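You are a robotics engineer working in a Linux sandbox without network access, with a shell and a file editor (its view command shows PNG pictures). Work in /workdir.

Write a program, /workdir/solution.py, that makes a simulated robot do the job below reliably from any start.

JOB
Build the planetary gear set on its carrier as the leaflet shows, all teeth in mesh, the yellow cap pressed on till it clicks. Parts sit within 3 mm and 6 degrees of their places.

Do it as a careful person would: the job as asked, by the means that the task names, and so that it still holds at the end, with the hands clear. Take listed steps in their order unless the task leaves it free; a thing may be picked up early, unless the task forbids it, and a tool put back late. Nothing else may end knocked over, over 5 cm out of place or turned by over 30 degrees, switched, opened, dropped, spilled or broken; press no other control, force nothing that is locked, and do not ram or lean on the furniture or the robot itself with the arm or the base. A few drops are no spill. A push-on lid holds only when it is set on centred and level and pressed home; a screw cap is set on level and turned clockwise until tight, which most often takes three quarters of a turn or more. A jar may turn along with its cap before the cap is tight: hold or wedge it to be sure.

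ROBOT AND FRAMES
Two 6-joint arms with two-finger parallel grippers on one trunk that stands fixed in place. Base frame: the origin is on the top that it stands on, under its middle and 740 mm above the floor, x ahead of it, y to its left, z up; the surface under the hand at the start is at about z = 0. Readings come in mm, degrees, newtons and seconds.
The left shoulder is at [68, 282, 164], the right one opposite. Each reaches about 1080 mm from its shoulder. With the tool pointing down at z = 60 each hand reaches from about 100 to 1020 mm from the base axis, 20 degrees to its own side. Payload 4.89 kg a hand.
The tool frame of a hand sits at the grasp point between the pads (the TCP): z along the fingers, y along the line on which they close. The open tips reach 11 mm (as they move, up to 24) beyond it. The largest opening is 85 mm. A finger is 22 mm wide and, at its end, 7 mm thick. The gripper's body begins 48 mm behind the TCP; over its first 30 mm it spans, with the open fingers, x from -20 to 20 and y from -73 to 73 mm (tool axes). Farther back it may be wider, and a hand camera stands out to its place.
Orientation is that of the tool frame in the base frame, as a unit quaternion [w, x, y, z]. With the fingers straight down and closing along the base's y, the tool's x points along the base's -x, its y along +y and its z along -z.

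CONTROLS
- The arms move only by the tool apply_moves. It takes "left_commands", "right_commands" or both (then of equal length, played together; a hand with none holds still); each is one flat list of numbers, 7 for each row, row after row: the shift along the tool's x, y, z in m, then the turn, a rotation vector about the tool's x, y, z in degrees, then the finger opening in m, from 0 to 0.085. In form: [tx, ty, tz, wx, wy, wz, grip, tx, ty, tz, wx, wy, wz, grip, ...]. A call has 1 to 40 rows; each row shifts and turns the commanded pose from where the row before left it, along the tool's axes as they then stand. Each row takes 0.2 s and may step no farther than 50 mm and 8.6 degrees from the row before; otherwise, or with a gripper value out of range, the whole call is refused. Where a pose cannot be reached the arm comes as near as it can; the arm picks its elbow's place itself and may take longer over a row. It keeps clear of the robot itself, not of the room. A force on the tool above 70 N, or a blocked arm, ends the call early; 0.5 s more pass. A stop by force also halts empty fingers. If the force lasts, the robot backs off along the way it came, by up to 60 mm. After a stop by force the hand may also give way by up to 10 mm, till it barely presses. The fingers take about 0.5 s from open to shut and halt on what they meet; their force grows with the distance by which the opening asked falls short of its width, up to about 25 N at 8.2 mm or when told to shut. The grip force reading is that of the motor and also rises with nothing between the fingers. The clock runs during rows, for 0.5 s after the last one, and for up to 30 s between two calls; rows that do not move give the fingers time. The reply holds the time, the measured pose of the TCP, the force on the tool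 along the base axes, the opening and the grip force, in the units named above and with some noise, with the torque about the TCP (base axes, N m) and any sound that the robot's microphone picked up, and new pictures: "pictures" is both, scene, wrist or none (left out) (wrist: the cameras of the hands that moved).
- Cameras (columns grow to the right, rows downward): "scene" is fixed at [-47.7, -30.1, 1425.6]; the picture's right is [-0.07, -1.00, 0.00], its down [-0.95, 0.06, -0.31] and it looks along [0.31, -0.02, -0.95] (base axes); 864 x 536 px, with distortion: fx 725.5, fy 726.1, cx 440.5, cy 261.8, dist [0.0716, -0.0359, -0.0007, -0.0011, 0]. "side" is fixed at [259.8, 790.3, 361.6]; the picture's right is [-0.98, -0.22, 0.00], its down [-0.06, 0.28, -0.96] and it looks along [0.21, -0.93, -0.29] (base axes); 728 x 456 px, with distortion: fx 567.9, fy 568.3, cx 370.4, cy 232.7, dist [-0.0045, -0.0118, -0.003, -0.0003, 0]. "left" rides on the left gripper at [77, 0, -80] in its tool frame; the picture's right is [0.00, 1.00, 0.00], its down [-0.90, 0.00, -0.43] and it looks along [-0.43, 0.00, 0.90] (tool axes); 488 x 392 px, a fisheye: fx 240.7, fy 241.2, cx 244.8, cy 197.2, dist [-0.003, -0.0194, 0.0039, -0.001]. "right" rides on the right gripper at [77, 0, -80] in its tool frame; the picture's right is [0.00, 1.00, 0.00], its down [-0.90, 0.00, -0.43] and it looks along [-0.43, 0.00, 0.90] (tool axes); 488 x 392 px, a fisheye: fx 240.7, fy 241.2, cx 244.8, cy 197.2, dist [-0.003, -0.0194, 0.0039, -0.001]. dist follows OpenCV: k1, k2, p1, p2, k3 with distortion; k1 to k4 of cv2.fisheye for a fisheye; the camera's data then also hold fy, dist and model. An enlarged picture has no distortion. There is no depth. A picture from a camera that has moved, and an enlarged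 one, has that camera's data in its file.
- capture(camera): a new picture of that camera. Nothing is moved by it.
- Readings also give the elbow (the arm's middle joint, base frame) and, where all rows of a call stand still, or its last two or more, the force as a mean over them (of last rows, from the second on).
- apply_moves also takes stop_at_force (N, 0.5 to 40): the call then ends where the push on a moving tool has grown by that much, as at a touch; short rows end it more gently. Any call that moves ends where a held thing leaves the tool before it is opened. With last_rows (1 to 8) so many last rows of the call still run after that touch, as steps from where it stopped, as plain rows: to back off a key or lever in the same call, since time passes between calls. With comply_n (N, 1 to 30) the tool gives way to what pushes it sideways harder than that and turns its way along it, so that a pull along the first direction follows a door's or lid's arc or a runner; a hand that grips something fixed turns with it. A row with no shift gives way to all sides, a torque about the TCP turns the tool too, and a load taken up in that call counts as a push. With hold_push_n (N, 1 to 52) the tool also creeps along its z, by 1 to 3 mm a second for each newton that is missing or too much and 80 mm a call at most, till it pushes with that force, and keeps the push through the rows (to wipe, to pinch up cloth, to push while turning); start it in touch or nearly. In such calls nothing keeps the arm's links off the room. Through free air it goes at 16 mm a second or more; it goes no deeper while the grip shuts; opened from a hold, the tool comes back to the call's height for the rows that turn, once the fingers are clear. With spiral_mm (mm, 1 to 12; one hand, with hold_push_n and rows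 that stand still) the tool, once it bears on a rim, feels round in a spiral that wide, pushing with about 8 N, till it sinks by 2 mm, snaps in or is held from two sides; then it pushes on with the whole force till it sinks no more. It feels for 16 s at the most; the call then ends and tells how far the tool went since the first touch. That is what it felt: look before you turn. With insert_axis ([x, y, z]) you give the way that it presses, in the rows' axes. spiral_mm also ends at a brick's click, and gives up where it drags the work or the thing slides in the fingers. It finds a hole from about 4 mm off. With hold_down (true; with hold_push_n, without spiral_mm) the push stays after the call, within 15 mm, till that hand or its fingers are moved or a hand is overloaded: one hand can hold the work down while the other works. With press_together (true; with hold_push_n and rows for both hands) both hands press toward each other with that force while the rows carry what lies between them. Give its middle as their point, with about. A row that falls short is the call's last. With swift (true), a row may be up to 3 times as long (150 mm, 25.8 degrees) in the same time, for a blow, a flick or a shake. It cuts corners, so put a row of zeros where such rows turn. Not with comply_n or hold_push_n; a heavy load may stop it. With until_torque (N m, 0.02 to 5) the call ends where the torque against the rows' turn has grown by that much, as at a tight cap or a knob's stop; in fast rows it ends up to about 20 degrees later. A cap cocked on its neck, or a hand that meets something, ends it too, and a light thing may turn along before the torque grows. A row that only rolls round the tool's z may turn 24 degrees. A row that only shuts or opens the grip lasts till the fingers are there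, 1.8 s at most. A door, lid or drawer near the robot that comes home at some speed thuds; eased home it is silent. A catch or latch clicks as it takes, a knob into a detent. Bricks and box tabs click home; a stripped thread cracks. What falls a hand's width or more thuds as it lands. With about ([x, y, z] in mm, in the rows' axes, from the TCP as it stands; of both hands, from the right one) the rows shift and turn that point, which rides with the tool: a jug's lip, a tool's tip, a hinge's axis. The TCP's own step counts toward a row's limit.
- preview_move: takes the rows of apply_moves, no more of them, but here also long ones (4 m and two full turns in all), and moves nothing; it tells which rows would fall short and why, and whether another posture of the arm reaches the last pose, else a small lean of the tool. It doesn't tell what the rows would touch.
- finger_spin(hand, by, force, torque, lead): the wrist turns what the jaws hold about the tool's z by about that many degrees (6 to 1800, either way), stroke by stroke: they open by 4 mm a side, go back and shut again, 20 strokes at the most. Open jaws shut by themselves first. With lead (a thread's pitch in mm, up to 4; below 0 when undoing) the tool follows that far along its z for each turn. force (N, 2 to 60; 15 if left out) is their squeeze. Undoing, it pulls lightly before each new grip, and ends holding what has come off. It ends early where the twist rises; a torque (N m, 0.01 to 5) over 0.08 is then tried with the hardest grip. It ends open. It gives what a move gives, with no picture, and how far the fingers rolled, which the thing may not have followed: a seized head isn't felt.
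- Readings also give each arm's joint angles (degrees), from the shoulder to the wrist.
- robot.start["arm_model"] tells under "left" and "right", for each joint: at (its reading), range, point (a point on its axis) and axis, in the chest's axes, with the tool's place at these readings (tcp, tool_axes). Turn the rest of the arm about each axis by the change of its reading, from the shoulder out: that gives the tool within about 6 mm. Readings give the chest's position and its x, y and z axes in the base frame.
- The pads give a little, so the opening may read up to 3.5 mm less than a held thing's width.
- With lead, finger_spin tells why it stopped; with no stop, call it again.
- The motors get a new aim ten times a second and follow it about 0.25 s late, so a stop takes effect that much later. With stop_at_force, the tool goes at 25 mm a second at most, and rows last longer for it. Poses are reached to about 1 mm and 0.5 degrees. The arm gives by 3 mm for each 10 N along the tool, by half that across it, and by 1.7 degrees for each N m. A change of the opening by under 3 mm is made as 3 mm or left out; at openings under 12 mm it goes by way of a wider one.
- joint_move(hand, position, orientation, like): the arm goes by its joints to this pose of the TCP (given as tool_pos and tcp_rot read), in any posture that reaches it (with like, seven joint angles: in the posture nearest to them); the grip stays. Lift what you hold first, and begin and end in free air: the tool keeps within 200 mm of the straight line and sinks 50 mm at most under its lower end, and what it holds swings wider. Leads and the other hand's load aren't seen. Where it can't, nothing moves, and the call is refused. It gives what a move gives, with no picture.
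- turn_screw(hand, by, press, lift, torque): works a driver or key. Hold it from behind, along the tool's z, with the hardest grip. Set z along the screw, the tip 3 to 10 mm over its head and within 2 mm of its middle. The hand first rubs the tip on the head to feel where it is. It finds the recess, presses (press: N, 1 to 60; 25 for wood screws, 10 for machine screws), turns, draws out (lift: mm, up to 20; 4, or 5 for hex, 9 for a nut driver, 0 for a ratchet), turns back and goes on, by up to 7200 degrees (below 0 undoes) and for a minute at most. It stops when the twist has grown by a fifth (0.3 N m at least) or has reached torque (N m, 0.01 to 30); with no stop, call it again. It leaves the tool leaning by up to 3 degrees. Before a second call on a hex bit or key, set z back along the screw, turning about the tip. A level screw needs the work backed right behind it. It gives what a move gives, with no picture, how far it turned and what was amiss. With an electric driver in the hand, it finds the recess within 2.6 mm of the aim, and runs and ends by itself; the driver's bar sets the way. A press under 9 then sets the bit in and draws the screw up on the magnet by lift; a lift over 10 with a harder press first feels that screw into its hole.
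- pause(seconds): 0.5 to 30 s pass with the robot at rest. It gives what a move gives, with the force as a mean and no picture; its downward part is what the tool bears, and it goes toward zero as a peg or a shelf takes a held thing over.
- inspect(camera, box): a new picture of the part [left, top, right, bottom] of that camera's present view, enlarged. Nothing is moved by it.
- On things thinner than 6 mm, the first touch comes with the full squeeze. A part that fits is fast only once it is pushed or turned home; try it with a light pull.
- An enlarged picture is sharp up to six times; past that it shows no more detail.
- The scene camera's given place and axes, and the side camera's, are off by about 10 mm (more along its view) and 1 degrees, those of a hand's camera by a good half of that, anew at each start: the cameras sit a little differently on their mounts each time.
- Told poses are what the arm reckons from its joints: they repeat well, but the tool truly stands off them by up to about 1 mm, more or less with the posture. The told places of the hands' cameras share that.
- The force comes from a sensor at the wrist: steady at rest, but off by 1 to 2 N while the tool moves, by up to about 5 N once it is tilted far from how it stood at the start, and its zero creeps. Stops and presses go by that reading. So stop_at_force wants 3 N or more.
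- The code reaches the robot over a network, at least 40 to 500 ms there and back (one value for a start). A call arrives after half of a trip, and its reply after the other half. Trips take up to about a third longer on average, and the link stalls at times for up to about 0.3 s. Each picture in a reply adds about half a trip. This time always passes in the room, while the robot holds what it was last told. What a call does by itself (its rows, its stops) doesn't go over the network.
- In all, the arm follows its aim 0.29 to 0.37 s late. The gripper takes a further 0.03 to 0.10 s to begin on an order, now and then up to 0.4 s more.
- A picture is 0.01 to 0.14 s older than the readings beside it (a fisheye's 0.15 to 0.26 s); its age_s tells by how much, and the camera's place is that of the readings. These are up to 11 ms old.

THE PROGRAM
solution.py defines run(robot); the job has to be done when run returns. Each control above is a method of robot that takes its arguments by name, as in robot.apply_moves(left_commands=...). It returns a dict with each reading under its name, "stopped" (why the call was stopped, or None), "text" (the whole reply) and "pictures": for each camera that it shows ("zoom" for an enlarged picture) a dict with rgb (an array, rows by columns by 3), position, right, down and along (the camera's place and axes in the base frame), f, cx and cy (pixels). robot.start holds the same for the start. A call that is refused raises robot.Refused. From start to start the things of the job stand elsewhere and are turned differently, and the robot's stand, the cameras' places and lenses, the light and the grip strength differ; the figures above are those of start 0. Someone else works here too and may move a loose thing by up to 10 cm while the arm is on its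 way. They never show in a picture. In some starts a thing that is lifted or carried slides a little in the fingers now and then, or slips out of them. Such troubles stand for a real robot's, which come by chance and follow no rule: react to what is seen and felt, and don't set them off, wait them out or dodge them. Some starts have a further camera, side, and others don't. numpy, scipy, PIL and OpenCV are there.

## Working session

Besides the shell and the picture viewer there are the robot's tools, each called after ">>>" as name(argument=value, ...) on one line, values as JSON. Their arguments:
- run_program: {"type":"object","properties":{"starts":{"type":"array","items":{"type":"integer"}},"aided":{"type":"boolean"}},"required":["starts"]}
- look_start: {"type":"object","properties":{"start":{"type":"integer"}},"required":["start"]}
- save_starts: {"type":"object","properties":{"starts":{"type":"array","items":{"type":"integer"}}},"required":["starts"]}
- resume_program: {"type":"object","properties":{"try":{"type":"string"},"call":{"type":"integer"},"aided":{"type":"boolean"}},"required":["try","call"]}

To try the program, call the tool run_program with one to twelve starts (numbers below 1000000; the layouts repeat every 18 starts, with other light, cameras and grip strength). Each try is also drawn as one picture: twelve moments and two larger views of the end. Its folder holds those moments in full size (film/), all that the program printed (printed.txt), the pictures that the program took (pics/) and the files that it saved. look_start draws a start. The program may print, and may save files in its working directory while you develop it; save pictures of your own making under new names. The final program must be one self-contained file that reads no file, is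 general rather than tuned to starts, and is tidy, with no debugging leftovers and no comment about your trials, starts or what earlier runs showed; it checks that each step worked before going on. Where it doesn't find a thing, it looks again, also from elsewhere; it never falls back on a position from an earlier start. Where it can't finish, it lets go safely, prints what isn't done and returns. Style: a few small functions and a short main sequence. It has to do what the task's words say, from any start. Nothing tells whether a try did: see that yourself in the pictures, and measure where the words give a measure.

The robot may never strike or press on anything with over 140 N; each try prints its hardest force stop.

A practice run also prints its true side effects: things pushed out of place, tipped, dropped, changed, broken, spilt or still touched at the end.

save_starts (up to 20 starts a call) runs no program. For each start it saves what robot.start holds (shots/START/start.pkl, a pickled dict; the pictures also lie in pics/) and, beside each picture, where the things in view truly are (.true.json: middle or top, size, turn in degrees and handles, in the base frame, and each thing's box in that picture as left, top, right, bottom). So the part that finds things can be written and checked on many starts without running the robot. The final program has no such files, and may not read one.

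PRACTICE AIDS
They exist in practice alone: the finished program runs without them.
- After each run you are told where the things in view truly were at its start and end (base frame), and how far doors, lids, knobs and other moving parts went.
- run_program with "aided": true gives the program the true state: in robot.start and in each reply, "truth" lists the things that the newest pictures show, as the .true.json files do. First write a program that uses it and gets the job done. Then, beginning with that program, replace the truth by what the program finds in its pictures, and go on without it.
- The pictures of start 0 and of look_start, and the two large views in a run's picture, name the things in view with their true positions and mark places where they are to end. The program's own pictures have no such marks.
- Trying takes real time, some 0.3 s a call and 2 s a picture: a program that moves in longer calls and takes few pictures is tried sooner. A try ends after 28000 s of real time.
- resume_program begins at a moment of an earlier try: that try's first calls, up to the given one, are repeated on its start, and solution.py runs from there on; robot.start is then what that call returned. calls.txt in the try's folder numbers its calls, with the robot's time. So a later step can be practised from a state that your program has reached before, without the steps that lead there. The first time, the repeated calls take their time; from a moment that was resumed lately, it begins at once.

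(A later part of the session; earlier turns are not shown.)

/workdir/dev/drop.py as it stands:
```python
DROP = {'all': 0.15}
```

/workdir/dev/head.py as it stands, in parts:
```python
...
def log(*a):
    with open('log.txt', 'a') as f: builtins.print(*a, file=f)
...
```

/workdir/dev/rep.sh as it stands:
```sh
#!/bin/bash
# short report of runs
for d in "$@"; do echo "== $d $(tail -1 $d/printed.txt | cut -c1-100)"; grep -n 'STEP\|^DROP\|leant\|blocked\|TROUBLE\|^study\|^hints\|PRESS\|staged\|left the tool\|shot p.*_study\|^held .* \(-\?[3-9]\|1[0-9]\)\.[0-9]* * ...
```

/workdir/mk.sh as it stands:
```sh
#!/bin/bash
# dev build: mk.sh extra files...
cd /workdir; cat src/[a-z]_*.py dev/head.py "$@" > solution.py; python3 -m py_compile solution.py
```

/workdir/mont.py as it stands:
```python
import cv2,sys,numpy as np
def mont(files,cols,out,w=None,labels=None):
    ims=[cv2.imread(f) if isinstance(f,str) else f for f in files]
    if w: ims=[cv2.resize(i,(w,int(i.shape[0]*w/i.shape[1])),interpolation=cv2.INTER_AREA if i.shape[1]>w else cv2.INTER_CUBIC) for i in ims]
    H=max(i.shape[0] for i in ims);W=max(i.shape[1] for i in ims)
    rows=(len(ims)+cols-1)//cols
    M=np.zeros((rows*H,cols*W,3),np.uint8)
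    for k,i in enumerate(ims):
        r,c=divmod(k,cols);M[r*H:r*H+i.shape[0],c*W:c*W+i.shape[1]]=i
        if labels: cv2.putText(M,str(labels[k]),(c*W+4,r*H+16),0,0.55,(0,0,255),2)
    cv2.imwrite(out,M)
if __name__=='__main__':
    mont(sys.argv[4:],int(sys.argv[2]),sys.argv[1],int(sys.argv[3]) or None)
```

>>> run_program(starts=[31,38], aided=true)

```text
start 31: the program ran to its end; ended at 909 s after 519 calls; force stops 0; side effects: none; picture: runs/021_start31/film.png
truly, at the start (base frame, mm): planet pin middle [427.0, 346.0, 26.0], turned -90.0 degrees; flanged bush middle [250.0, 216.0, 12.0], turned -17.0 degrees; planet gear middle [258.0, -8.0, 11.0], turned 149.0 degrees; planet pin middle [427.0, 292.0, 26.0], turned -90.0 degrees; flanged bush middle [497.0, 128.0, 12.0], turned 49.0 degrees; planet gear middle [150.0, 55.0, 11.0], turned 120.0 degrees; planet pin middle [427.0, 238.0, 26.0], turned -90.0 degrees; flanged bush middle [493.0, 287.0, 12.0], turned 18.0 degrees; planet gear middle [517.0, -93.0, 11.0], turned -7.0 degrees; planet pin middle [427.0, 184.0, 26.0], turned -90.0 degrees; flanged bush middle [292.0, 96.0, 12.0], turned 46.0 degrees; planet gear middle [154.0, -106.0, 11.0], turned -121.0 degrees; ring gear middle [409.0, -434.0, 11.0], turned -54.0 degrees; sun gear middle [261.0, 439.0, 36.0], turned -28.0 degrees; carrier plate middle [470.0, -190.0, 13.0], turned -90.0 degrees; ball bearing middle [224.0, 94.0, 5.0], turned 32.0 degrees
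truly, at the end (base frame, mm): planet pin middle [385.0, -40.0, 46.0], turned -133.0 degrees; flanged bush middle [345.0, 0.0, 46.0], turned -35.0 degrees; planet gear middle [384.0, 40.0, 48.0], turned 148.0 degrees; planet pin middle [345.0, 0.0, 46.0], turned -139.0 degrees; flanged bush middle [425.0, 1.0, 46.0], turned 34.0 degrees; planet gear middle [345.0, 0.0, 48.0], turned 147.0 degrees; planet pin middle [385.0, 40.0, 46.0], turned -106.0 degrees; flanged bush middle [385.0, -39.0, 46.0], turned -27.0 degrees; planet gear middle [424.0, 1.0, 48.0], turned 12.0 degrees; planet pin middle [425.0, 0.0, 46.0], turned -105.0 degrees; flanged bush middle [384.0, 40.0, 46.0], turned 46.0 degrees; planet gear middle [385.0, -39.0, 48.0], turned -145.0 degrees; ring gear middle [385.0, 0.0, 39.0], turned 16.0 degrees; sun gear middle [385.0, 0.0, 60.0], turned -112.0 degrees; carrier plate middle [385.0, 1.0, 62.0], turned -90.0 degrees; ball bearing middle [385.0, 0.0, 70.0], turned 48.0 degrees
The gear set is built.

start 38: the program ran to its end; ended at 1822 s after 930 calls; force stops 0; side effects: none; picture: runs/021_start38/film.png
truly, at the start (base frame, mm): planet pin middle [427.0, 346.0, 26.0], turned -90.0 degrees; flanged bush middle [463.0, 235.0, 24.0], turned -77.0 degrees; planet gear middle [207.0, -117.0, 11.0], turned 66.0 degrees; planet pin middle [427.0, 292.0, 26.0], turned -90.0 degrees; flanged bush middle [333.0, 408.0, 9.0], turned 4.0 degrees; planet gear middle [302.0, -232.0, 11.0], turned -160.0 degrees; planet pin middle [427.0, 238.0, 26.0], turned -90.0 degrees; flanged bush middle [505.0, 390.0, 12.0], turned 94.0 degrees; planet gear middle [506.0, -9.0, 11.0], turned 150.0 degrees; planet pin middle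 [427.0, 184.0, 26.0], turned -90.0 degrees; flanged bush middle [239.0, -18.0, 12.0], turned 132.0 degrees; planet gear middle [614.0, -241.0, 11.0], turned -158.0 degrees; ring gear middle [301.0, -434.0, 9.0], turned 174.0 degrees; sun gear middle [449.0, 402.0, 36.0], turned -35.0 degrees; carrier plate middle [470.0, -190.0, 13.0], turned -90.0 degrees; ball bearing middle [524.0, 89.0, 5.0], turned -164.0 degrees
truly, at the end (base frame, mm): planet pin middle [384.0, -40.0, 46.0], turned 146.0 degrees; flanged bush middle [385.0, -39.0, 46.0], turned 87.0 degrees; planet gear middle [384.0, 40.0, 48.0], turned 58.0 degrees; planet pin middle [345.0, 0.0, 46.0], turned -147.0 degrees; flanged bush middle [344.0, 0.0, 46.0], turned 26.0 degrees; planet gear middle [344.0, 0.0, 48.0], turned -146.0 degrees; planet pin middle [385.0, 40.0, 46.0], turned -105.0 degrees; flanged bush middle [384.0, 40.0, 46.0], turned 50.0 degrees; planet gear middle [425.0, 0.0, 48.0], turned 125.0 degrees; planet pin middle [425.0, 0.0, 46.0], turned -96.0 degrees; flanged bush middle [425.0, 0.0, 46.0], turned 119.0 degrees; planet gear middle [385.0, -39.0, 48.0], turned -123.0 degrees; ring gear middle [384.0, 0.0, 39.0], turned -127.0 degrees; sun gear middle [385.0, 0.0, 60.0], turned -91.0 degrees; carrier plate middle [385.0, 0.0, 62.0], turned -90.0 degrees; ball bearing middle [385.0, 0.0, 70.0], turned 179.0 degrees
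The gear set is built.
```

```bash
cd /workdir; N=70 dev/rep.sh runs/021_* | grep -v 'p[0-9]*_study'
```

```text
== runs/021_start31 The gear set is built.
  s8 313:T the fingers did not get hold of the ring gear [ 407.65 -433.59 11.46]
  s8 344:hints [[ 408, -434, 8]]
  s8 347:study ring gear [ 407.65 -434.15 8.5 ] 0.73 [ 407.59 -433.14 2.78] tilt 2.3 yaw -54.2
  s17 652:PRESS 25 0.3 True
== runs/021_start38 The gear set is built.
  s 66:hints [[330, 410, 12]]
  s 69:study bush [329.55 409.67 12. ] 0.65 [332.2 395.95 10.04] tilt 99.3 yaw 89.0
  s3 166:DROP pin
  s3 168:T a hand was held up on its way [406.21 171.11 93.53]
  s3 172:T the pin is not in its place [406.24 171.16 116.53]
  s3 202:hints [[411, 265, 11], [411, 237, 11], [ 582, -696, 11], [431, 345, 11], [451, 245, 11], [431, 293, 11]]
  s3 206:study pin [410.89 265.24 11. ] 0.48 [406.41 273.97 16.65] tilt 90.6 yaw -76.1
  s5 277:T the bush is not where it was [461.92 235.32 12.26]
  s5 309:hints [[464, 230, 12]]
  s5 313:study bush [463.85 230.26 12.25] 0.94 [461.97 235.22 10.9 ] tilt 0.3 yaw 0.0
  s5 339:DROP bush
  s5 341:T a hand was held up on its way [416.36 353.03 76.6 ]
  s5 345:T the bush is not in its place [416.74 365.09 74.5 ]
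  s5 377:hints [[363, 437, 11], [331, 389, 11], [363, 409, 11], [431, 289, 11], [431, 345, 11], [431, 233, 11]]
  s5 381:study bush [363. 436.75 11. ] 0.70 [364.86 444.48 10.73] tilt 98.4 yaw -100.2
  s6 429:held 0.49 moved [-4.43 -0.04 3.52] turned [ 0.01 -8.76 0.8 ]
  s7 476:DROP bush
  s7 478:T a hand was held up on its way [423.1 97.85 88.17]
  s7 482:T the bush is not in its place [423.05 97.75 100.42]
  s7 512:hints [[391, 333, 11], [467, 237, 11], [323, 413, 11], [335, 385, 11], [407, 353, 11], [431, 289, 11]]
  s7 516:study bush [390.94 333.05 11. ] 0.71 [401.38 340.81 22.59] tilt 99.9 yaw -149.5
  s7 526:T the left hand cannot take the bush after all [391.84 336.02 19.8 ]
  s7 556:hints [[391, 333, 11], [471, 237, 11], [335, 385, 11], [411, 349, 11], [319, 413, 11], [431, 289, 11]]
  s7 560:study bush [390.94 333.05 11. ] 0.73 [401.45 340.84 21.82] tilt 99.3 yaw -146.2
  s9 655:DROP planet gear
  s9 657:T a hand was held up on its way [424.17 0.7 88.61]
  s9 671:T the planet gear is not in its place [424.19 0.74 99.61]
  s9 702:hints [[430, -6, 37], [430, 21, 37], [467, 241, 11], [419, -30, 85], [ 271, -473, 11], [ 239, -393, 11]]
  s9 705:study planet gear [430.22 -6.37 37.23] 0.36 [426.24 0.65 62.23] tilt 66.0 yaw -15.1
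  s10 760:T the fingers did not get hold of the planet gear [ 206.24 -116.33 9.82]
  s10 791:hints [[219, -38, 11], [195, -30, 11], [235, -18, 11], [467, 241, 11], [ 271, -473, 11], [203, -58, 11]]
  s10 794:study planet gear [219.34 -37.89 11. ] 0.83 [216.12 -35.75 -0.9 ] tilt 0.3 yaw 152.8
  s15 980:DROP bearing
  s15 982:T a hand was held up on its way [522.81 90.31 83.7 ]
  s15 986:T the bearing is not in its place [522.56 90.44 88.69]
  s15 1018:hints [[522, 91, 5]]
  s15 1022:study bearing [522.44 91.08 5. ] 0.94 [521.73 89.27 -0.39] tilt 1.2 yaw 0.0
  s17 1159:PRESS 25 0.1 True
```

```bash
cd /workdir; echo "DROP = {'all': 0.1}" > dev/drop.py; ./mk.sh dev/drop.py; cat > dev/rep.sh <<'E'
#!/bin/bash
# short report of runs
for d in "$@"; do echo "== $d $(tail -1 $d/printed.txt | cut -c1-100)"; grep -n 'STEP\|^DROP\|leant\|blocked\|TROUBLE\|^study\|PRESS\|staged\|left the tool\|out of reach\|shot p.*_study\|^held .* \(-\?[3-9]\|1[0-9]\)\.[0-9]* *\] turned' $d/log.txt | sed 's/  */ /g;s/array//g;s/\.\([],)]\)/\1/g;s/\.0\([],]\)/\1/g;s/\(\.[0-9]\)[0-9]\([] ]\)/\1\2/g' | awk '/STEP/{st=$2; next} /shot p/{if(p){sub(/.*shot /,""); sub(/_study/,""); print "       ",$0}; p=0; next} {p=/study/; printf "%s%s", "  s" st " " $0, p?"":"\n"}' | sed "s/miss.*open/open/;s/stopped in row \([0-9]*\).*left the tool.*/SLIP row \1/;s/TROUBLE/T/;s/[()']//g;s/planet pin/pin/g;s/flanged //g;s/   */ /g" | grep -v 'is not in its place' | cut -c1-170 | tail -n +${S:-1} | head -${N:-24}; done
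E
```

```text
(no output)
```

>>> run_program(starts=[40,39,43,44,46], aided=true)

```text
start 40: the program ran to its end; ended at 1329 s after 938 calls; force stops 0; side effects: none; picture: runs/022_start40/film.png
truly, at the start (base frame, mm): planet pin middle [427.0, 346.0, 26.0], turned -90.0 degrees; flanged bush middle [300.0, 268.0, 24.0], turned 119.0 degrees; planet gear middle [253.0, -37.0, 11.0], turned -105.0 degrees; planet pin middle [427.0, 292.0, 26.0], turned -90.0 degrees; flanged bush middle [396.0, 137.0, 12.0], turned -99.0 degrees; planet gear middle [276.0, -155.0, 11.0], turned 134.0 degrees; planet pin middle [427.0, 238.0, 26.0], turned -90.0 degrees; flanged bush middle [250.0, 297.0, 12.0], turned 52.0 degrees; planet gear middle [147.0, 34.0, 11.0], turned -50.0 degrees; planet pin middle [427.0, 184.0, 26.0], turned -90.0 degrees; flanged bush middle [494.0, 49.0, 12.0], turned 143.0 degrees; planet gear middle [140.0, -216.0, 11.0], turned 162.0 degrees; ring gear middle [231.0, -369.0, 9.0], turned 104.0 degrees; sun gear middle [552.0, 297.0, 18.0], turned 108.0 degrees; carrier plate middle [470.0, -190.0, 13.0], turned -90.0 degrees; ball bearing middle [549.0, -14.0, 5.0], turned -86.0 degrees
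truly, at the end (base frame, mm): planet pin middle [385.0, -40.0, 46.0], turned -134.0 degrees; flanged bush middle [345.0, 1.0, 46.0], turned 104.0 degrees; planet gear middle [253.0, -37.0, 11.0], turned -105.0 degrees; planet pin middle [345.0, 0.0, 46.0], turned -122.0 degrees; flanged bush middle [385.0, 40.0, 46.0], turned -99.0 degrees; planet gear middle [276.0, -155.0, 11.0], turned 134.0 degrees; planet pin middle [385.0, 40.0, 46.0], turned -119.0 degrees; flanged bush middle [385.0, -40.0, 46.0], turned 37.0 degrees; planet gear middle [147.0, 34.0, 11.0], turned -50.0 degrees; planet pin middle [425.0, 0.0, 46.0], turned -104.0 degrees; flanged bush middle [425.0, 1.0, 46.0], turned 113.0 degrees; planet gear middle [140.0, -216.0, 11.0], turned 162.0 degrees; ring gear middle [231.0, -369.0, 9.0], turned 104.0 degrees; sun gear middle [552.0, 297.0, 18.0], turned 108.0 degrees; carrier plate middle [470.0, -190.0, 13.0], turned -90.0 degrees; ball bearing middle [549.0, -14.0, 5.0], turned -86.0 degrees
Not done: could not fit the ring gear. Still to be fitted: ring gear, planet gear, planet gear, planet gear, planet gear, sun gear, carrier plate, bearing, cap.

start 39: the program ran to its end; ended at 1229 s after 591 calls; force stops 0; side effects: none; picture: runs/022_start39/film.png
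truly, at the start (base frame, mm): planet pin middle [427.0, 446.0, 26.0], turned -90.0 degrees; flanged bush middle [202.0, 258.0, 12.0], turned -147.0 degrees; planet gear middle [251.0, 58.0, 11.0], turned -42.0 degrees; planet pin middle [427.0, 392.0, 26.0], turned -90.0 degrees; flanged bush middle [491.0, 425.0, 12.0], turned -47.0 degrees; planet gear middle [249.0, 138.0, 11.0], turned 161.0 degrees; planet pin middle [427.0, 338.0, 26.0], turned -90.0 degrees; flanged bush middle [546.0, 200.0, 12.0], turned 86.0 degrees; planet gear middle [412.0, -361.0, 11.0], turned -71.0 degrees; planet pin middle [427.0, 284.0, 26.0], turned -90.0 degrees; flanged bush middle [205.0, 392.0, 12.0], turned -77.0 degrees; planet gear middle [127.0, -60.0, 11.0], turned 176.0 degrees; ring gear middle [199.0, -257.0, 9.0], turned -85.0 degrees; sun gear middle [521.0, 507.0, 36.0], turned 142.0 degrees; carrier plate middle [472.0, -92.0, 13.0], turned -89.0 degrees; ball bearing middle [333.0, 316.0, 17.0], turned 147.0 degrees
truly, at the end (base frame, mm): planet pin middle [385.0, 61.0, 46.0], turned -150.0 degrees; flanged bush middle [386.0, 140.0, 46.0], turned 33.0 degrees; planet gear middle [251.0, 58.0, 11.0], turned -42.0 degrees; planet pin middle [346.0, 101.0, 46.0], turned -134.0 degrees; flanged bush middle [491.0, 425.0, 12.0], turned -47.0 degrees; planet gear middle [249.0, 138.0, 11.0], turned 161.0 degrees; planet pin middle [385.0, 140.0, 46.0], turned -124.0 degrees; flanged bush middle [426.0, 100.0, 46.0], turned 69.0 degrees; planet gear middle [412.0, -361.0, 11.0], turned -71.0 degrees; planet pin middle [425.0, 100.0, 46.0], turned -105.0 degrees; flanged bush middle [346.0, 101.0, 46.0], turned -123.0 degrees; planet gear middle [127.0,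 -60.0, 11.0], turned 176.0 degrees; ring gear middle [199.0, -257.0, 9.0], turned -85.0 degrees; sun gear middle [521.0, 507.0, 36.0], turned 142.0 degrees; carrier plate middle [472.0, -92.0, 13.0], turned -89.0 degrees; ball bearing middle [333.0, 316.0, 17.0], turned 147.0 degrees
Not done: found no bush. Still to be fitted: bush, ring gear, planet gear, planet gear, planet gear, planet gear, sun gear, carrier plate, bearing, cap.

start 43: the program ran to its end; ended at 1395 s after 729 calls; force stops 0; side effects: none; picture: runs/022_start43/film.png
truly, at the start (base frame, mm): planet pin middle [377.0, 296.0, 26.0], turned -90.0 degrees; flanged bush middle [332.0, 140.0, 24.0], turned 43.0 degrees; planet gear middle [460.0, -22.0, 11.0], turned -115.0 degrees; planet pin middle [377.0, 242.0, 26.0], turned -90.0 degrees; flanged bush middle [162.0, 312.0, 12.0], turned -73.0 degrees; planet gear middle [130.0, 19.0, 11.0], turned -5.0 degrees; planet pin middle [377.0, 188.0, 26.0], turned -90.0 degrees; flanged bush middle [181.0, 267.0, 12.0], turned -120.0 degrees; planet gear middle [112.0, -299.0, 11.0], turned 170.0 degrees; planet pin middle [377.0, 134.0, 26.0], turned -90.0 degrees; flanged bush middle [194.0, -115.0, 12.0], turned -125.0 degrees; planet gear middle [313.0, -259.0, 11.0], turned 60.0 degrees; ring gear middle [341.0, -455.0, 11.0], turned 173.0 degrees; sun gear middle [207.0, -15.0, 36.0], turned -91.0 degrees; carrier plate middle [420.0, -240.0, 13.0], turned -90.0 degrees; ball bearing middle [279.0, 313.0, 17.0], turned -144.0 degrees
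truly, at the end (base frame, mm): planet pin middle [335.0, -90.0, 46.0], turned -140.0 degrees; flanged bush middle [335.0, -10.0, 46.0], turned 28.0 degrees; planet gear middle [375.0, -50.0, 48.0], turned -102.0 degrees; planet pin middle [295.0, -50.0, 46.0], turned -123.0 degrees; flanged bush middle [335.0, -90.0, 46.0], turned -84.0 degrees; planet gear middle [335.0, -10.0, 48.0], turned 12.0 degrees; planet pin middle [335.0, -10.0, 46.0], turned -124.0 degrees; flanged bush middle [295.0, -50.0, 46.0], turned -165.0 degrees; planet gear middle [335.0, -90.0, 48.0], turned -124.0 degrees; planet pin middle [375.0, -50.0, 46.0], turned -105.0 degrees; flanged bush middle [375.0, -50.0, 46.0], turned -141.0 degrees; planet gear middle [296.0, -51.0, 48.0], turned 80.0 degrees; ring gear middle [335.0, -51.0, 39.0], turned -143.0 degrees; sun gear middle [335.0, -50.0, 60.0], turned -112.0 degrees; carrier plate middle [335.0, -51.0, 62.0], turned -90.0 degrees; ball bearing middle [335.0, -51.0, 70.0], turned -159.0 degrees
The gear set is built.

start 44: the program ran to its end; ended at 1102 s after 692 calls; force stops 0; side effects: none; picture: runs/022_start44/film.png
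truly, at the start (base frame, mm): planet pin middle [377.0, 346.0, 26.0], turned -90.0 degrees; flanged bush middle [412.0, 125.0, 12.0], turned 69.0 degrees; planet gear middle [292.0, 127.0, 11.0], turned 157.0 degrees; planet pin middle [377.0, 292.0, 26.0], turned -90.0 degrees; flanged bush middle [148.0, 254.0, 12.0], turned 84.0 degrees; planet gear middle [224.0, -318.0, 11.0], turned 115.0 degrees; planet pin middle [377.0, 238.0, 26.0], turned -90.0 degrees; flanged bush middle [132.0, -24.0, 12.0], turned 151.0 degrees; planet gear middle [109.0, 77.0, 11.0], turned 70.0 degrees; planet pin middle [377.0, 184.0, 26.0], turned -90.0 degrees; flanged bush middle [224.0, 340.0, 24.0], turned 13.0 degrees; planet gear middle [101.0, -131.0, 11.0], turned 102.0 degrees; ring gear middle [366.0, -457.0, 14.0], turned 141.0 degrees; sun gear middle [450.0, 420.0, 36.0], turned 107.0 degrees; carrier plate middle [423.0, -193.0, 13.0], turned -95.0 degrees; ball bearing middle [477.0, 73.0, 5.0], turned 21.0 degrees
truly, at the end (base frame, mm): planet pin middle [335.0, -40.0, 46.0], turned -136.0 degrees; flanged bush middle [375.0, 0.0, 46.0], turned 84.0 degrees; planet gear middle [375.0, 0.0, 48.0], turned 167.0 degrees; planet pin middle [295.0, 0.0, 46.0], turned -136.0 degrees; flanged bush middle [295.0, 0.0, 46.0], turned 89.0 degrees; planet gear middle [335.0, -41.0, 48.0], turned 144.0 degrees; planet pin middle [335.0, 40.0, 46.0], turned -120.0 degrees; flanged bush middle [335.0, 40.0, 46.0], turned 137.0 degrees; planet gear middle [335.0, 40.0, 48.0], turned 100.0 degrees; planet pin middle [375.0, 0.0, 46.0], turned -105.0 degrees; flanged bush middle [335.0, -40.0, 46.0], turned -17.0 degrees; planet gear middle [295.0, 0.0, 48.0], turned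 77.0 degrees; ring gear middle [335.0, 0.0, 39.0], turned -173.0 degrees; sun gear middle [335.0, 0.0, 60.0], turned 46.0 degrees; carrier plate middle [335.0, 0.0, 62.0], turned -90.0 degrees; ball bearing middle [335.0, 0.0, 70.0], turned 21.0 degrees
The gear set is built.

start 46: the program ran to its end; ended at 1067 s after 596 calls; force stops 0; side effects: none; picture: runs/022_start46/film.png
truly, at the start (base frame, mm): planet pin middle [377.0, 446.0, 26.0], turned -90.0 degrees; flanged bush middle [465.0, 331.0, 12.0], turned -22.0 degrees; planet gear middle [208.0, 164.0, 11.0], turned 113.0 degrees; planet pin middle [377.0, 392.0, 26.0], turned -90.0 degrees; flanged bush middle [464.0, 288.0, 12.0], turned -146.0 degrees; planet gear middle [121.0, -165.0, 11.0], turned 93.0 degrees; planet pin middle [377.0, 338.0, 26.0], turned -90.0 degrees; flanged bush middle [489.0, 200.0, 12.0], turned -109.0 degrees; planet gear middle [250.0, -83.0, 11.0], turned 107.0 degrees; planet pin middle [377.0, 284.0, 26.0], turned -90.0 degrees; flanged bush middle [237.0, 88.0, 12.0], turned 91.0 degrees; planet gear middle [104.0, -33.0, 11.0], turned -25.0 degrees; ring gear middle [380.0, -342.0, 14.0], turned -145.0 degrees; sun gear middle [479.0, 433.0, 36.0], turned -129.0 degrees; carrier plate middle [420.0, -90.0, 13.0], turned -90.0 degrees; ball bearing middle [130.0, 88.0, 5.0], turned 84.0 degrees
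truly, at the end (base frame, mm): planet pin middle [335.0, 60.0, 46.0], turned -150.0 degrees; flanged bush middle [335.0, 59.0, 46.0], turned -140.0 degrees; planet gear middle [208.0, 164.0, 11.0], turned 113.0 degrees; planet pin middle [295.0, 100.0, 46.0], turned -147.0 degrees; flanged bush middle [295.0, 99.0, 46.0], turned 169.0 degrees; planet gear middle [121.0, -165.0, 11.0], turned 93.0 degrees; planet pin middle [335.0, 140.0, 46.0], turned -124.0 degrees; flanged bush middle [335.0, 139.0, 46.0], turned -124.0 degrees; planet gear middle [250.0, -83.0, 11.0], turned 107.0 degrees; planet pin middle [375.0, 99.0, 46.0], turned -121.0 degrees; flanged bush middle [375.0, 100.0, 46.0], turned 62.0 degrees; planet gear middle [104.0, -33.0, 11.0], turned -25.0 degrees; ring gear middle [380.0, -342.0, 14.0], turned -145.0 degrees; sun gear middle [479.0, 433.0, 36.0], turned -129.0 degrees; carrier plate middle [420.0, -90.0, 13.0], turned -90.0 degrees; ball bearing middle [130.0, 88.0, 5.0], turned 84.0 degrees
Not done: could not fit the ring gear. Still to be fitted: ring gear, planet gear, planet gear, planet gear, planet gear, sun gear, carrier plate, bearing, cap.
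```

```bash
cd /workdir; N=22 dev/rep.sh runs/022_*
```

```text
== runs/022_start39 Not done: found no bush. Still to be fitted: bush, ring gear, planet gear, planet gear, planet gear,
 s4 197:T the fingers did not get hold of the bush [547.4 199.6 12.6]
 s4 231:study bush [570.5 285.1 11. ] 0.9 [570.6 283.0 0.4] tilt 0.6 yaw 0.0 p050 
 s4 239:T the bush is not where it was [267.9 -8.4 12.2]
 s4 273:study bush [267.9 -8.4 12.2] 0.4 [269.5 -5.4 4.7] tilt 12.8 yaw -154.1 p071 
 s5 318:DROP bush
 s5 320:T a hand was held up on its way [281.7 207.4 88.4]
 s5 358:study bush [195.4 273.2 11. ] 0.6 [208.3 259.0 11.3] tilt 99.4 yaw 133.6 p098 [bush, [199, 268, 9], 99]
 s5 361:PLAN bush [208.3 259.0 11.3] tilt 99.4 yaw 133.6 | left [206.3 261.2 32.2 ] tilt 8.6 yaw -46.5 staged
 s5 395:held 0.5 moved [-2.1 0.3 3.4] turned [ 0.1 -7.5 -0.9]
 s7 470:T the fingers did not get hold of the bush [267.0 -9.0 16.7]
 s7 504:study bush [267.9 -8.4 12.2] 0.4 [269.9 -5.2 4.7] tilt 12.7 yaw -154.2 p136 
 s7 519:T the fingers did not get hold of the bush [266.4 -9.4 16.8]
 s7 553:study bush [267.9 -8.4 12.2] 0.4 [270.9 -5.6 5.5] tilt 12.7 yaw -154.1 p158 
 s7 560:study bush [422.8 277.2 11. ] 0.0 p160 
 s7 566:study bush [ 438.8 -596.3 11. ] 0.0 p162 
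 s7 572:study bush [434.8 440.7 11. ] 0.0 p164 
 s7 588:study bush [367.5 339.7 12. ] 0.0 [365.7 338.7 9.8] tilt 5.9 yaw -0.2 p166 
 s7 593:study bush [363.5 284.8 12. ] 0.0 [364.5 283.0 11.7] tilt 17.4 yaw 84.3 p168 
 s7 599:study bush [ 143.6 -614.4 12. ] 0.0 [ 164.1 -632.6 -1.0] tilt 8.9 yaw 0.0 p170 
 s7 606:study bush [268.3 -7.3 12. ] 0.4 [270.4 -8.3 6.4] tilt 12.7 yaw 102.5 p172 
 s7 612:study bush [422.8 277.2 11. ] 0.0 p174 
 s7 618:study bush [ 438.8 -596.3 11. ] 0.0 p176 
== runs/022_start40 Not done: could not fit the ring gear. Still to be fitted: ring gear, planet gear, planet gear, plan
 s 70:study sun gear [ 376.0 -387.1 12. ] 0.0 [ 367.8 -390.1 7.3] tilt 43.7 yaw -28.8 p009 [sun gear, [552, 297, 18], 109]
 s 76:study sun gear [546.6 287.8 12. ] 0.4 [518.5 294.1 29.7] tilt 109.0 yaw 16.9 p011 [sun gear, [552, 297, 18], 109]
 s7 362:T the left hand cannot take the bush after all [250.0 297.4 12.4]
 s7 396:study bush [250.7 298.1 12.2] 0.9 [250.3 297.5 -0.0] tilt 0.6 yaw 0.0 p068 [sun gear, [552, 297, 18], 109]
 s7 480:T the left hand cannot take the bush after all [250.1 297.5 12.4]
 s7 514:study bush [250.7 298.1 12.2] 0.9 [250.4 297.5 -0.3] tilt 0.3 yaw 0.0 p090 [sun gear, [552, 297, 18], 109]
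 s8 629: l t636 [ 291.3 -311.7 339.7] open 85.3 0.0 [left hand out of reach, approached as far as the arm can: row 23 row 23: the arm would meet the other arm; short by 2
 s8 630: l t637 [ 291.2 -312.4 340.7] open 85.3 0.0 [left hand out of reach, approached as far as the arm can: row 1 row 1: the arm would meet the other arm; short by 7.0
 s8 632: l t647 [ 290.9 -311.4 339. ] open 85.3 0.1 [left hand out of reach, approached as far as the arm can: row 23 row 23: the arm would meet the other arm; short by 2
 s8 633:T a hand was held up on its way [ 230.3 -367.3 8.5 ]
 s8 666:study ring gear [ 230.3 -367.3 8.5 ] 0.7 [ 231.5 -368.1 -1.2] tilt 0.5 yaw -0.8 p115 [sun gear, [552, 297, 18], 109]
 s8 678: l t706 [ 293.9 -307.1 339.4] open 85.3 0.0 [left hand out of reach, approached as far as the arm can: row 23 row 23: the arm would meet the other arm; short by 3
 s8 679: l t707 [ 294.1 -306.9 339.7] open 85.3 0.1 [left hand out of reach, approached as far as the arm can: row 1 row 1: the arm would meet the other arm; short by 8.0
 s8 681: l t718 [ 294.7 -306.9 340. ] open 85.3 0.1 [left hand out of reach, approached as far as the arm can: row 23 row 23: the arm would meet the other arm; short by 3
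 s8 682:T a hand was held up on its way [ 231.5 -368.2 7.2]
 s8 715:study ring gear [ 230.3 -367.3 8.5 ] 0.7 [ 231.4 -368.3 -1.5 ] tilt 0.4 yaw -0.8 p135 [sun gear, [552, 297, 18], 109]
 s8 727: l t776 [ 294. -308.1 339.1] open 85.3 0.0 [left hand out of reach, approached as far as the arm can: row 23 row 23: the arm would meet the other arm; short by 31
 s8 728: l t777 [ 294.2 -308.1 339.2] open 85.3 0.0 [left hand out of reach, approached as far as the arm can: row 1 row 1: the arm would meet the other arm; short by 8.0
 s8 730: l t788 [ 293.7 -309.7 340.7] open 85.3 0.1 [left hand out of reach, approached as far as the arm can: row 23 row 23: the arm would meet the other arm; short by 2
 s8 731:T a hand was held up on its way [ 231.4 -368.4 7. ]
 s8 764:study ring gear [ 230.3 -367.3 8.5 ] 0.7 [ 231.3 -368.2 -1.1] tilt 0.5 yaw -0.8 p155 [sun gear, [552, 297, 18], 109]
 s8 776: l t846 [ 294.9 -307.1 338. ] open 85.3 0.0 [left hand out of reach, approached as far as the arm can: row 23 row 23: the arm would meet the other arm; short by 3
== runs/022_start43 The gear set is built.
 s1 110:DROP pin
 s1 112:T the pin slipped out of the fingers [333.3 -10.8 55.0]
 s12 527:PLAN planet gear [ 112.7 -301.0 0. ] tilt 0.0 yaw 12.0 | right [ 118.1 -290.9 25.3] tilt 48.0 yaw 62.0 staged
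 s12 531:T the planet gear is not where it was [ 112.7 -301.0 11. ]
 s12 567:study planet gear [ 112.7 -301.0 11. ] 0.8 [ 112.2 -300.6 0.2] tilt 0.5 yaw -99.3 p088 
 s12 624:PLAN planet gear [ 112.2 -300.6 0.2] tilt 0.5 yaw -99.3 | right [ 117.0 -290.3 25.6] tilt 47.9 yaw 64.0 staged
 s12 649:PLAN planet gear [ 306. -183.1 21.9 ] tilt 90.0 yaw -90.0 | right [ 307.9 -208.4 33.1] tilt 43.0 yaw 86.2 staged
 s12 653:T the planet gear is not where it was [ 306. -194.1 21.9 ]
 s12 687:study planet gear [ 327.0 -185.4 11. ] 0.4 [ 307.2 -184.1 22.8] tilt 89.9 yaw -89.8 p112 [planet gear, [307, -194, 22], 90]
 s12 694:PLAN planet gear [ 307.2 -184.1 22.8] tilt 89.9 yaw -89.8 | right [ 309.1 -209.4 34.1] tilt 42.9 yaw 86.0 staged
 s17 875:PRESS 25 0.7 True
== runs/022_start44 The gear set is built.
 s4 196:held 0.8 moved [-0. -0.3 3.4] turned [-0.6 -0.3 -0.0]
 s6 263:DROP bush
 s6 265:T a hand was held up on its way [196.2 167.7 88.8]
 s6 305:study bush [167.4 221.3 11. ] 0.8 [165.1 218.3 -0.0] tilt 0.8 yaw -51.4 p060 
 s6 389:held 0.7 moved [-0.8 -0.0 8.5 ] turned [-0.1 -1.7 -0.2]
 s8 442:T the ring gear is not where it was [ 365.5 -457.3 8.5 ]
 s8 476:study ring gear [ 365.5 -457.3 8.5 ] 0.6 [ 366.0 -456.8 6.0] tilt 5.0 yaw -99.7 p091 
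 s11 599: r t782 [157.3 -93.1 127.7] open 0.0 18.4 SLIP row 5
 s11 600:T a hand was held up on its way [157.0 -93.5 88.7]
 s11 638:study planet gear [ 100.7 -130.9 11. ] 0.8 [ 104.5 -130.1 0.1] tilt 1.2 yaw -5.7 p128 
 s17 849:PRESS 25 0.5 True
== runs/022_start46 Not done: could not fit the ring gear. Still to be fitted: ring gear, planet gear, planet gear, plan
 s4 196:held 0.8 moved [ 0. -0.7 6.4] turned [-1.4 -0.3 -0.0]
 s7 287: l t414 [375. 144.3 118. ] open 0.0 23.9 SLIP row 9
 s7 288:T a hand was held up on its way [375.0 144.5 89.4]
 s7 326:study bush [359.0 273.2 11. ] 0.7 [355.2 285.4 23.8] tilt 98.2 yaw -40.5 p065 [bush, [364, 278, 21], 99]
 s8 364:T the right hand cannot take the ring gear after all [ 380.1 -342.2 13.0]
 s8 398:study ring gear [ 380.6 -340.9 8.5 ] 0.7 [ 379.4 -341.8 4.8] tilt 4.7 yaw -48.1 p091 
 s8 405:T the right hand cannot take the ring gear after all [ 380.2 -341.9 13.4]
 s8 439:study ring gear [ 380.6 -340.9 8.5 ] 0.7 [ 379.6 -341.7 4.8] tilt 4.6 yaw -3.4 p112 
 s8 446:T the right hand cannot take the ring gear after all [ 380.0 -341.9 13.4]
 s8 480:study ring gear [ 380.6 -340.9 8.5 ] 0.7 [ 379.5 -341.6 4.9] tilt 4.8 yaw -3.3 p133 
 s8 487:T the right hand cannot take the ring gear after all [ 380.2 -341.9 13.5]
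 s8 521:study ring gear [ 380.6 -340.9 8.5 ] 0.7 [ 379.6 -341.8 4.9] tilt 4.5 yaw -100.6 p154 
 s8 528:T the right hand cannot take the ring gear after all [ 380.3 -341.9 13.7]
 s8 562:study ring gear [ 380.6 -340.9 8.5 ] 0.7 [ 379.6 -341.7 5.0] tilt 4.5 yaw -48.2 p175 
 s8 569:T the right hand cannot take the ring gear after all [ 380.1 -341.9 13.6]
 s8 603:study ring gear [ 380.6 -340.9 8.5 ] 0.7 [ 379.5 -341.7 5.1] tilt 5.0 yaw -3.3 p196 
 s8 610:T the right hand cannot take the ring gear after all [ 380.3 -341.8 13.5 ]
 s8 644:study ring gear [ 380.6 -340.9 8.5 ] 0.7 [ 379.5 -341.8 4.8] tilt 4.6 yaw -100.6 p217 
 s8 651:T the right hand cannot take the ring gear after all [ 380.2 -342.0 13.7]
 s8 685:study ring gear [ 380.6 -340.9 8.5 ] 0.7 [ 379.5 -341.8 4.8] tilt 4.5 yaw -48.4 p238 
 s8 692:T the right hand cannot take the ring gear after all [ 380.2 -341.9 13.4]
 s8 726:study ring gear [ 380.6 -340.9 8.5 ] 0.7 [ 379.6 -341.8 4.7] tilt 4.5 yaw -3.2 p259 
```

```bash
cd /workdir; R=runs/022_start39; grep -n 'adopt\|^bins\|^fixture' $R/log.txt | sed 's/  */ /g' | cut -c1-100; S=22 N=20 dev/rep.sh $R; grep '^hints' $R/log.txt | tail -5| sed 's/array//g;s/[ .()]//g'; python3 mont.py v/b.png 4 330 $R/p071_study.jpg $R/p00[1234]_sweep.jpg $R/p00[567]_sweep.jpg
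```

```text
11:fixture carrier 1.22 [390. 95.9 0. ] tilt 0.0 yaw 0.0 5
12:fixture board 1.16 [374.67 368.18 0. ] tilt 0.0 yaw 1.2 5
13:fixture leaflet 0.90 [618.16 205.78 0. ] tilt 0.0 yaw -2.5 200
43:fixture board [366.45 365.27 -0.12] tilt 0.1 yaw 0.4
44:fixture leaflet [607.51 219.82 0. ] tilt 0.0 yaw -2.7
45:adopt bearing 0.95 [333.33 314.84 12. ] tilt 0.0 yaw 0.0
46:adopt carrier plate 0.93 [473.13 -90.86 10. ] tilt 0.0 yaw 0.0
47:adopt bush 0.93 [205.72 391.73 0. ] tilt 0.0 yaw 0.0
48:adopt cap 0.92 [489.95 424.94 0. ] tilt 0.0 yaw 0.0
49:adopt ring gear 0.87 [ 199.9 -256.37 0. ] tilt 0.0 yaw 5.0
50:adopt bush 0.84 [202.43 256.98 0. ] tilt 0.0 yaw 0.0
51:adopt bush 0.83 [546.88 199.32 0. ] tilt 0.0 yaw 0.0
52:adopt planet gear 0.67 [ 413.54 -359.68 0. ] tilt 0.0 yaw 20.0
53:adopt bush 0.64 [267.92 -8.47 0. ] tilt 0.0 yaw 0.0
54:adopt planet gear 0.64 [249.94 136.92 0. ] tilt 0.0 yaw 4.0
55:adopt planet gear 0.61 [251.76 58.25 0. ] tilt 0.0 yaw 4.0
56:adopt planet gear 0.60 [127.84 -58.06 0. ] tilt 0.0 yaw 20.0
57:bins 260 [ 622.46 -536.59 0. ] [ 722.46 -266.59 0. ]
58:adopt sun gear 0.43 [521.96 506.44 0. ] tilt 0.0 yaw 4.0
== runs/022_start39 Not done: found no bush. Still to be fitted: bush, ring gear, planet gear, planet gear, planet gear,
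 s7 618:study bush [ 438.8 -596.3 11. ] 0.0 p176 
 s7 624:study bush [434.8 440.7 11. ] 0.0 p178 
 s7 640:study bush [433.5 126.6 18.2] 0.0 p180 
 s7 645:study bush [366.8 388.9 12. ] 0.0 [367.4 392.8 11.4] tilt 19.3 yaw 139.6 p182 
 s7 651:study bush [269.7 -7.5 12.2] 0.4 [270.2 -6.3 4.7] tilt 10.6 yaw -154.2 p184 
hints[[268,-8,12]]
hints[[423,277,11],[439,-596,11],[435,441,11]]
hints[[368,340,12],[364,285,12],[144,-614,12],[783,-390,12],[268,-7,12]]
hints[[423,277,11],[439,-596,11],[435,441,11]]
hints[[434,127,18],[367,389,12],[270,-8,12]]
```

```bash
cd /workdir; f(){ grep -v '   also' | sed 's/miss.*F \[/F[/;s/ M \[[^]]*\]//;s/  */ /g' | cut -c1-150; }; sed -n '354,364p' runs/022_start46/log.txt | f; echo; sed -n '612,630p' runs/022_start40/log.txt | f;  sed -n '345,362p' runs/022_start40/log.txt | f
```

```text
STEP 8 call 294 time 539.3 cpu 224
 l t544 [460.3 419.9 340.3] F[-0.1 0.2 0.3] open 85.2 0.0 
PLAN ring gear [ 380.63 -340.95 0. ] tilt 0.0 yaw 0.0 | right [ 349.13 -286.39 25.5 ] tilt 0.0 yaw 30.0 
 r t547 [ 433.3 -308.7 175.8] F[0.1 0.6 0.7] open 85.2 0.0 
seen 0.77 [ 379.68 -341.98 4.55] tilt 4.0 yaw -3.2
 shot p072_ring_gear 
TROUBLE the right hand cannot take the ring gear after all [ 380.18 -342.28 13.03]

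SEAT bush 0.79 [0.4 0.15 0.66] tilt 2.0 yaw 0.0
 shot p095_seat [('sun gear', [552.0, 297.0, 18.0], 109)]
 shot p096_seat [('sun gear', [552.0, 297.0, 18.0], 109)]
STEP 8 call 547 time 622.5 cpu 196
 l t630 [460.6 419.8 340. ] F[-0.3 -0.5 -0.4] open 85.3 0.1 
 preview right hand would fall short: row 2 (row 2: the arm would meet the robot's body; short by 31.0 mm and 0.0 degrees; another posture of the arm 
 preview right hand would fall short: row 2 (row 2: the arm would meet the robot's body; short by 22.0 mm and 0.0 degrees; another posture of the arm 
 preview right hand would fall short: row 2 (row 2: the arm would meet the robot's body; short by 19.0 mm and 0.0 degrees; another posture of the arm 
 preview right hand would fall short: row 2 (row 2: the arm would meet the robot's body; short by 18.0 mm and 0.0 degrees; another posture of the arm 
 preview right hand would fall short: row 2 (row 2: the arm would meet the robot's body; short by 19.0 mm and 0.0 degrees; another posture of the arm 
 preview right hand would fall short: row 2 (row 2: the arm would meet the robot's body; short by 25.0 mm and 0.0 degrees; another posture of the arm 
 preview right hand would fall short: row 2 (row 2: the arm would meet the robot's body; short by 33.0 mm and 0.0 degrees; another posture of the arm 
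PLAN ring gear [ 230.38 -367.31 0. ] tilt 0.0 yaw 0.0 | left [ 284.94 -335.81 25.5 ] tilt 0.0 yaw -60.0 
 l t636 [ 291.3 -311.7 339.7] F[-0.2 0.3 0.1] open 85.3 0.0 ['left hand out of reach, approached as far as the arm can: row 23 (row 23: the arm would 
 l t637 [ 291.2 -312.4 340.7] F[0.1 0.5 0.1] open 85.3 0.0 ['left hand out of reach, approached as far as the arm can: row 1 (row 1: the arm would mee
 preview left hand would fall short: row 2, 3 (row 2: the arm would meet the robot's body; short by 48.0 mm and 0.0 degrees; another posture of the ar
 preview left hand would fall short: row 2 (row 2: the arm would meet the robot's body; short by 21.0 mm and 0.0 degrees; another posture of the arm r
 preview left hand would fall short: row 2 (row 2: the arm would meet the robot's body; short by 21.0 mm and 0.0 degrees; another posture of the arm r
 preview left hand would fall short: row 2 (row 2: the arm would meet the robot's body; short by 21.0 mm and 0.0 degrees; another posture of the arm r
 preview left hand would fall short: row 2 (row 2: the arm would meet the robot's body; short by 21.0 mm and 0.0 degrees; another posture of the arm r
 preview left hand would fall short: row 2 (row 2: the arm would meet the robot's body; short by 21.0 mm and 0.0 degrees; another posture of the arm r
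 preview left hand would fall short: row 2 (row 2: the arm would meet the robot's body; short by 21.0 mm and 0.0 degrees; another posture of the arm r
 preview left hand would fall short: row 2 (row 2: the arm would meet the robot's body; short by 21.0 mm and 0.0 degrees; another posture of the arm r
 preview left hand would fall short: row 2 (row 2: the arm would meet the robot's body; short by 21.0 mm and 0.0 degrees; another posture of the arm r
 preview left hand would fall short: row 2 (row 2: the arm would meet the robot's body; short by 21.0 mm and 0.0 degrees; another posture of the arm r
 preview left hand would fall short: row 2 (row 2: the arm would meet the robot's body; short by 21.0 mm and 0.0 degrees; another posture of the arm r
 preview left hand would fall short: row 2 (row 2: the arm would meet the robot's body; short by 21.0 mm and 0.0 degrees; another posture of the arm r
 preview left hand would fall short: row 2 (row 2: the arm would meet the robot's body; short by 21.0 mm and 0.0 degrees; another posture of the arm r
 preview left hand would fall short: row 2 (row 2: the arm would meet the robot's body; short by 21.0 mm and 0.0 degrees; another posture of the arm r
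 preview left hand would fall short: row 2 (row 2: the arm would meet the robot's body; short by 21.0 mm and 0.0 degrees; another posture of the arm r
 preview left hand would fall short: row 2 (row 2: the arm would meet the robot's body; short by 21.0 mm and 0.0 degrees; another posture of the arm r
 preview left hand would fall short: row 2 (row 2: the arm would meet the robot's body; short by 21.0 mm and 0.0 degrees; another posture of the arm r
TROUBLE the left hand cannot take the bush after all [250.04 297.46 12.43]
```

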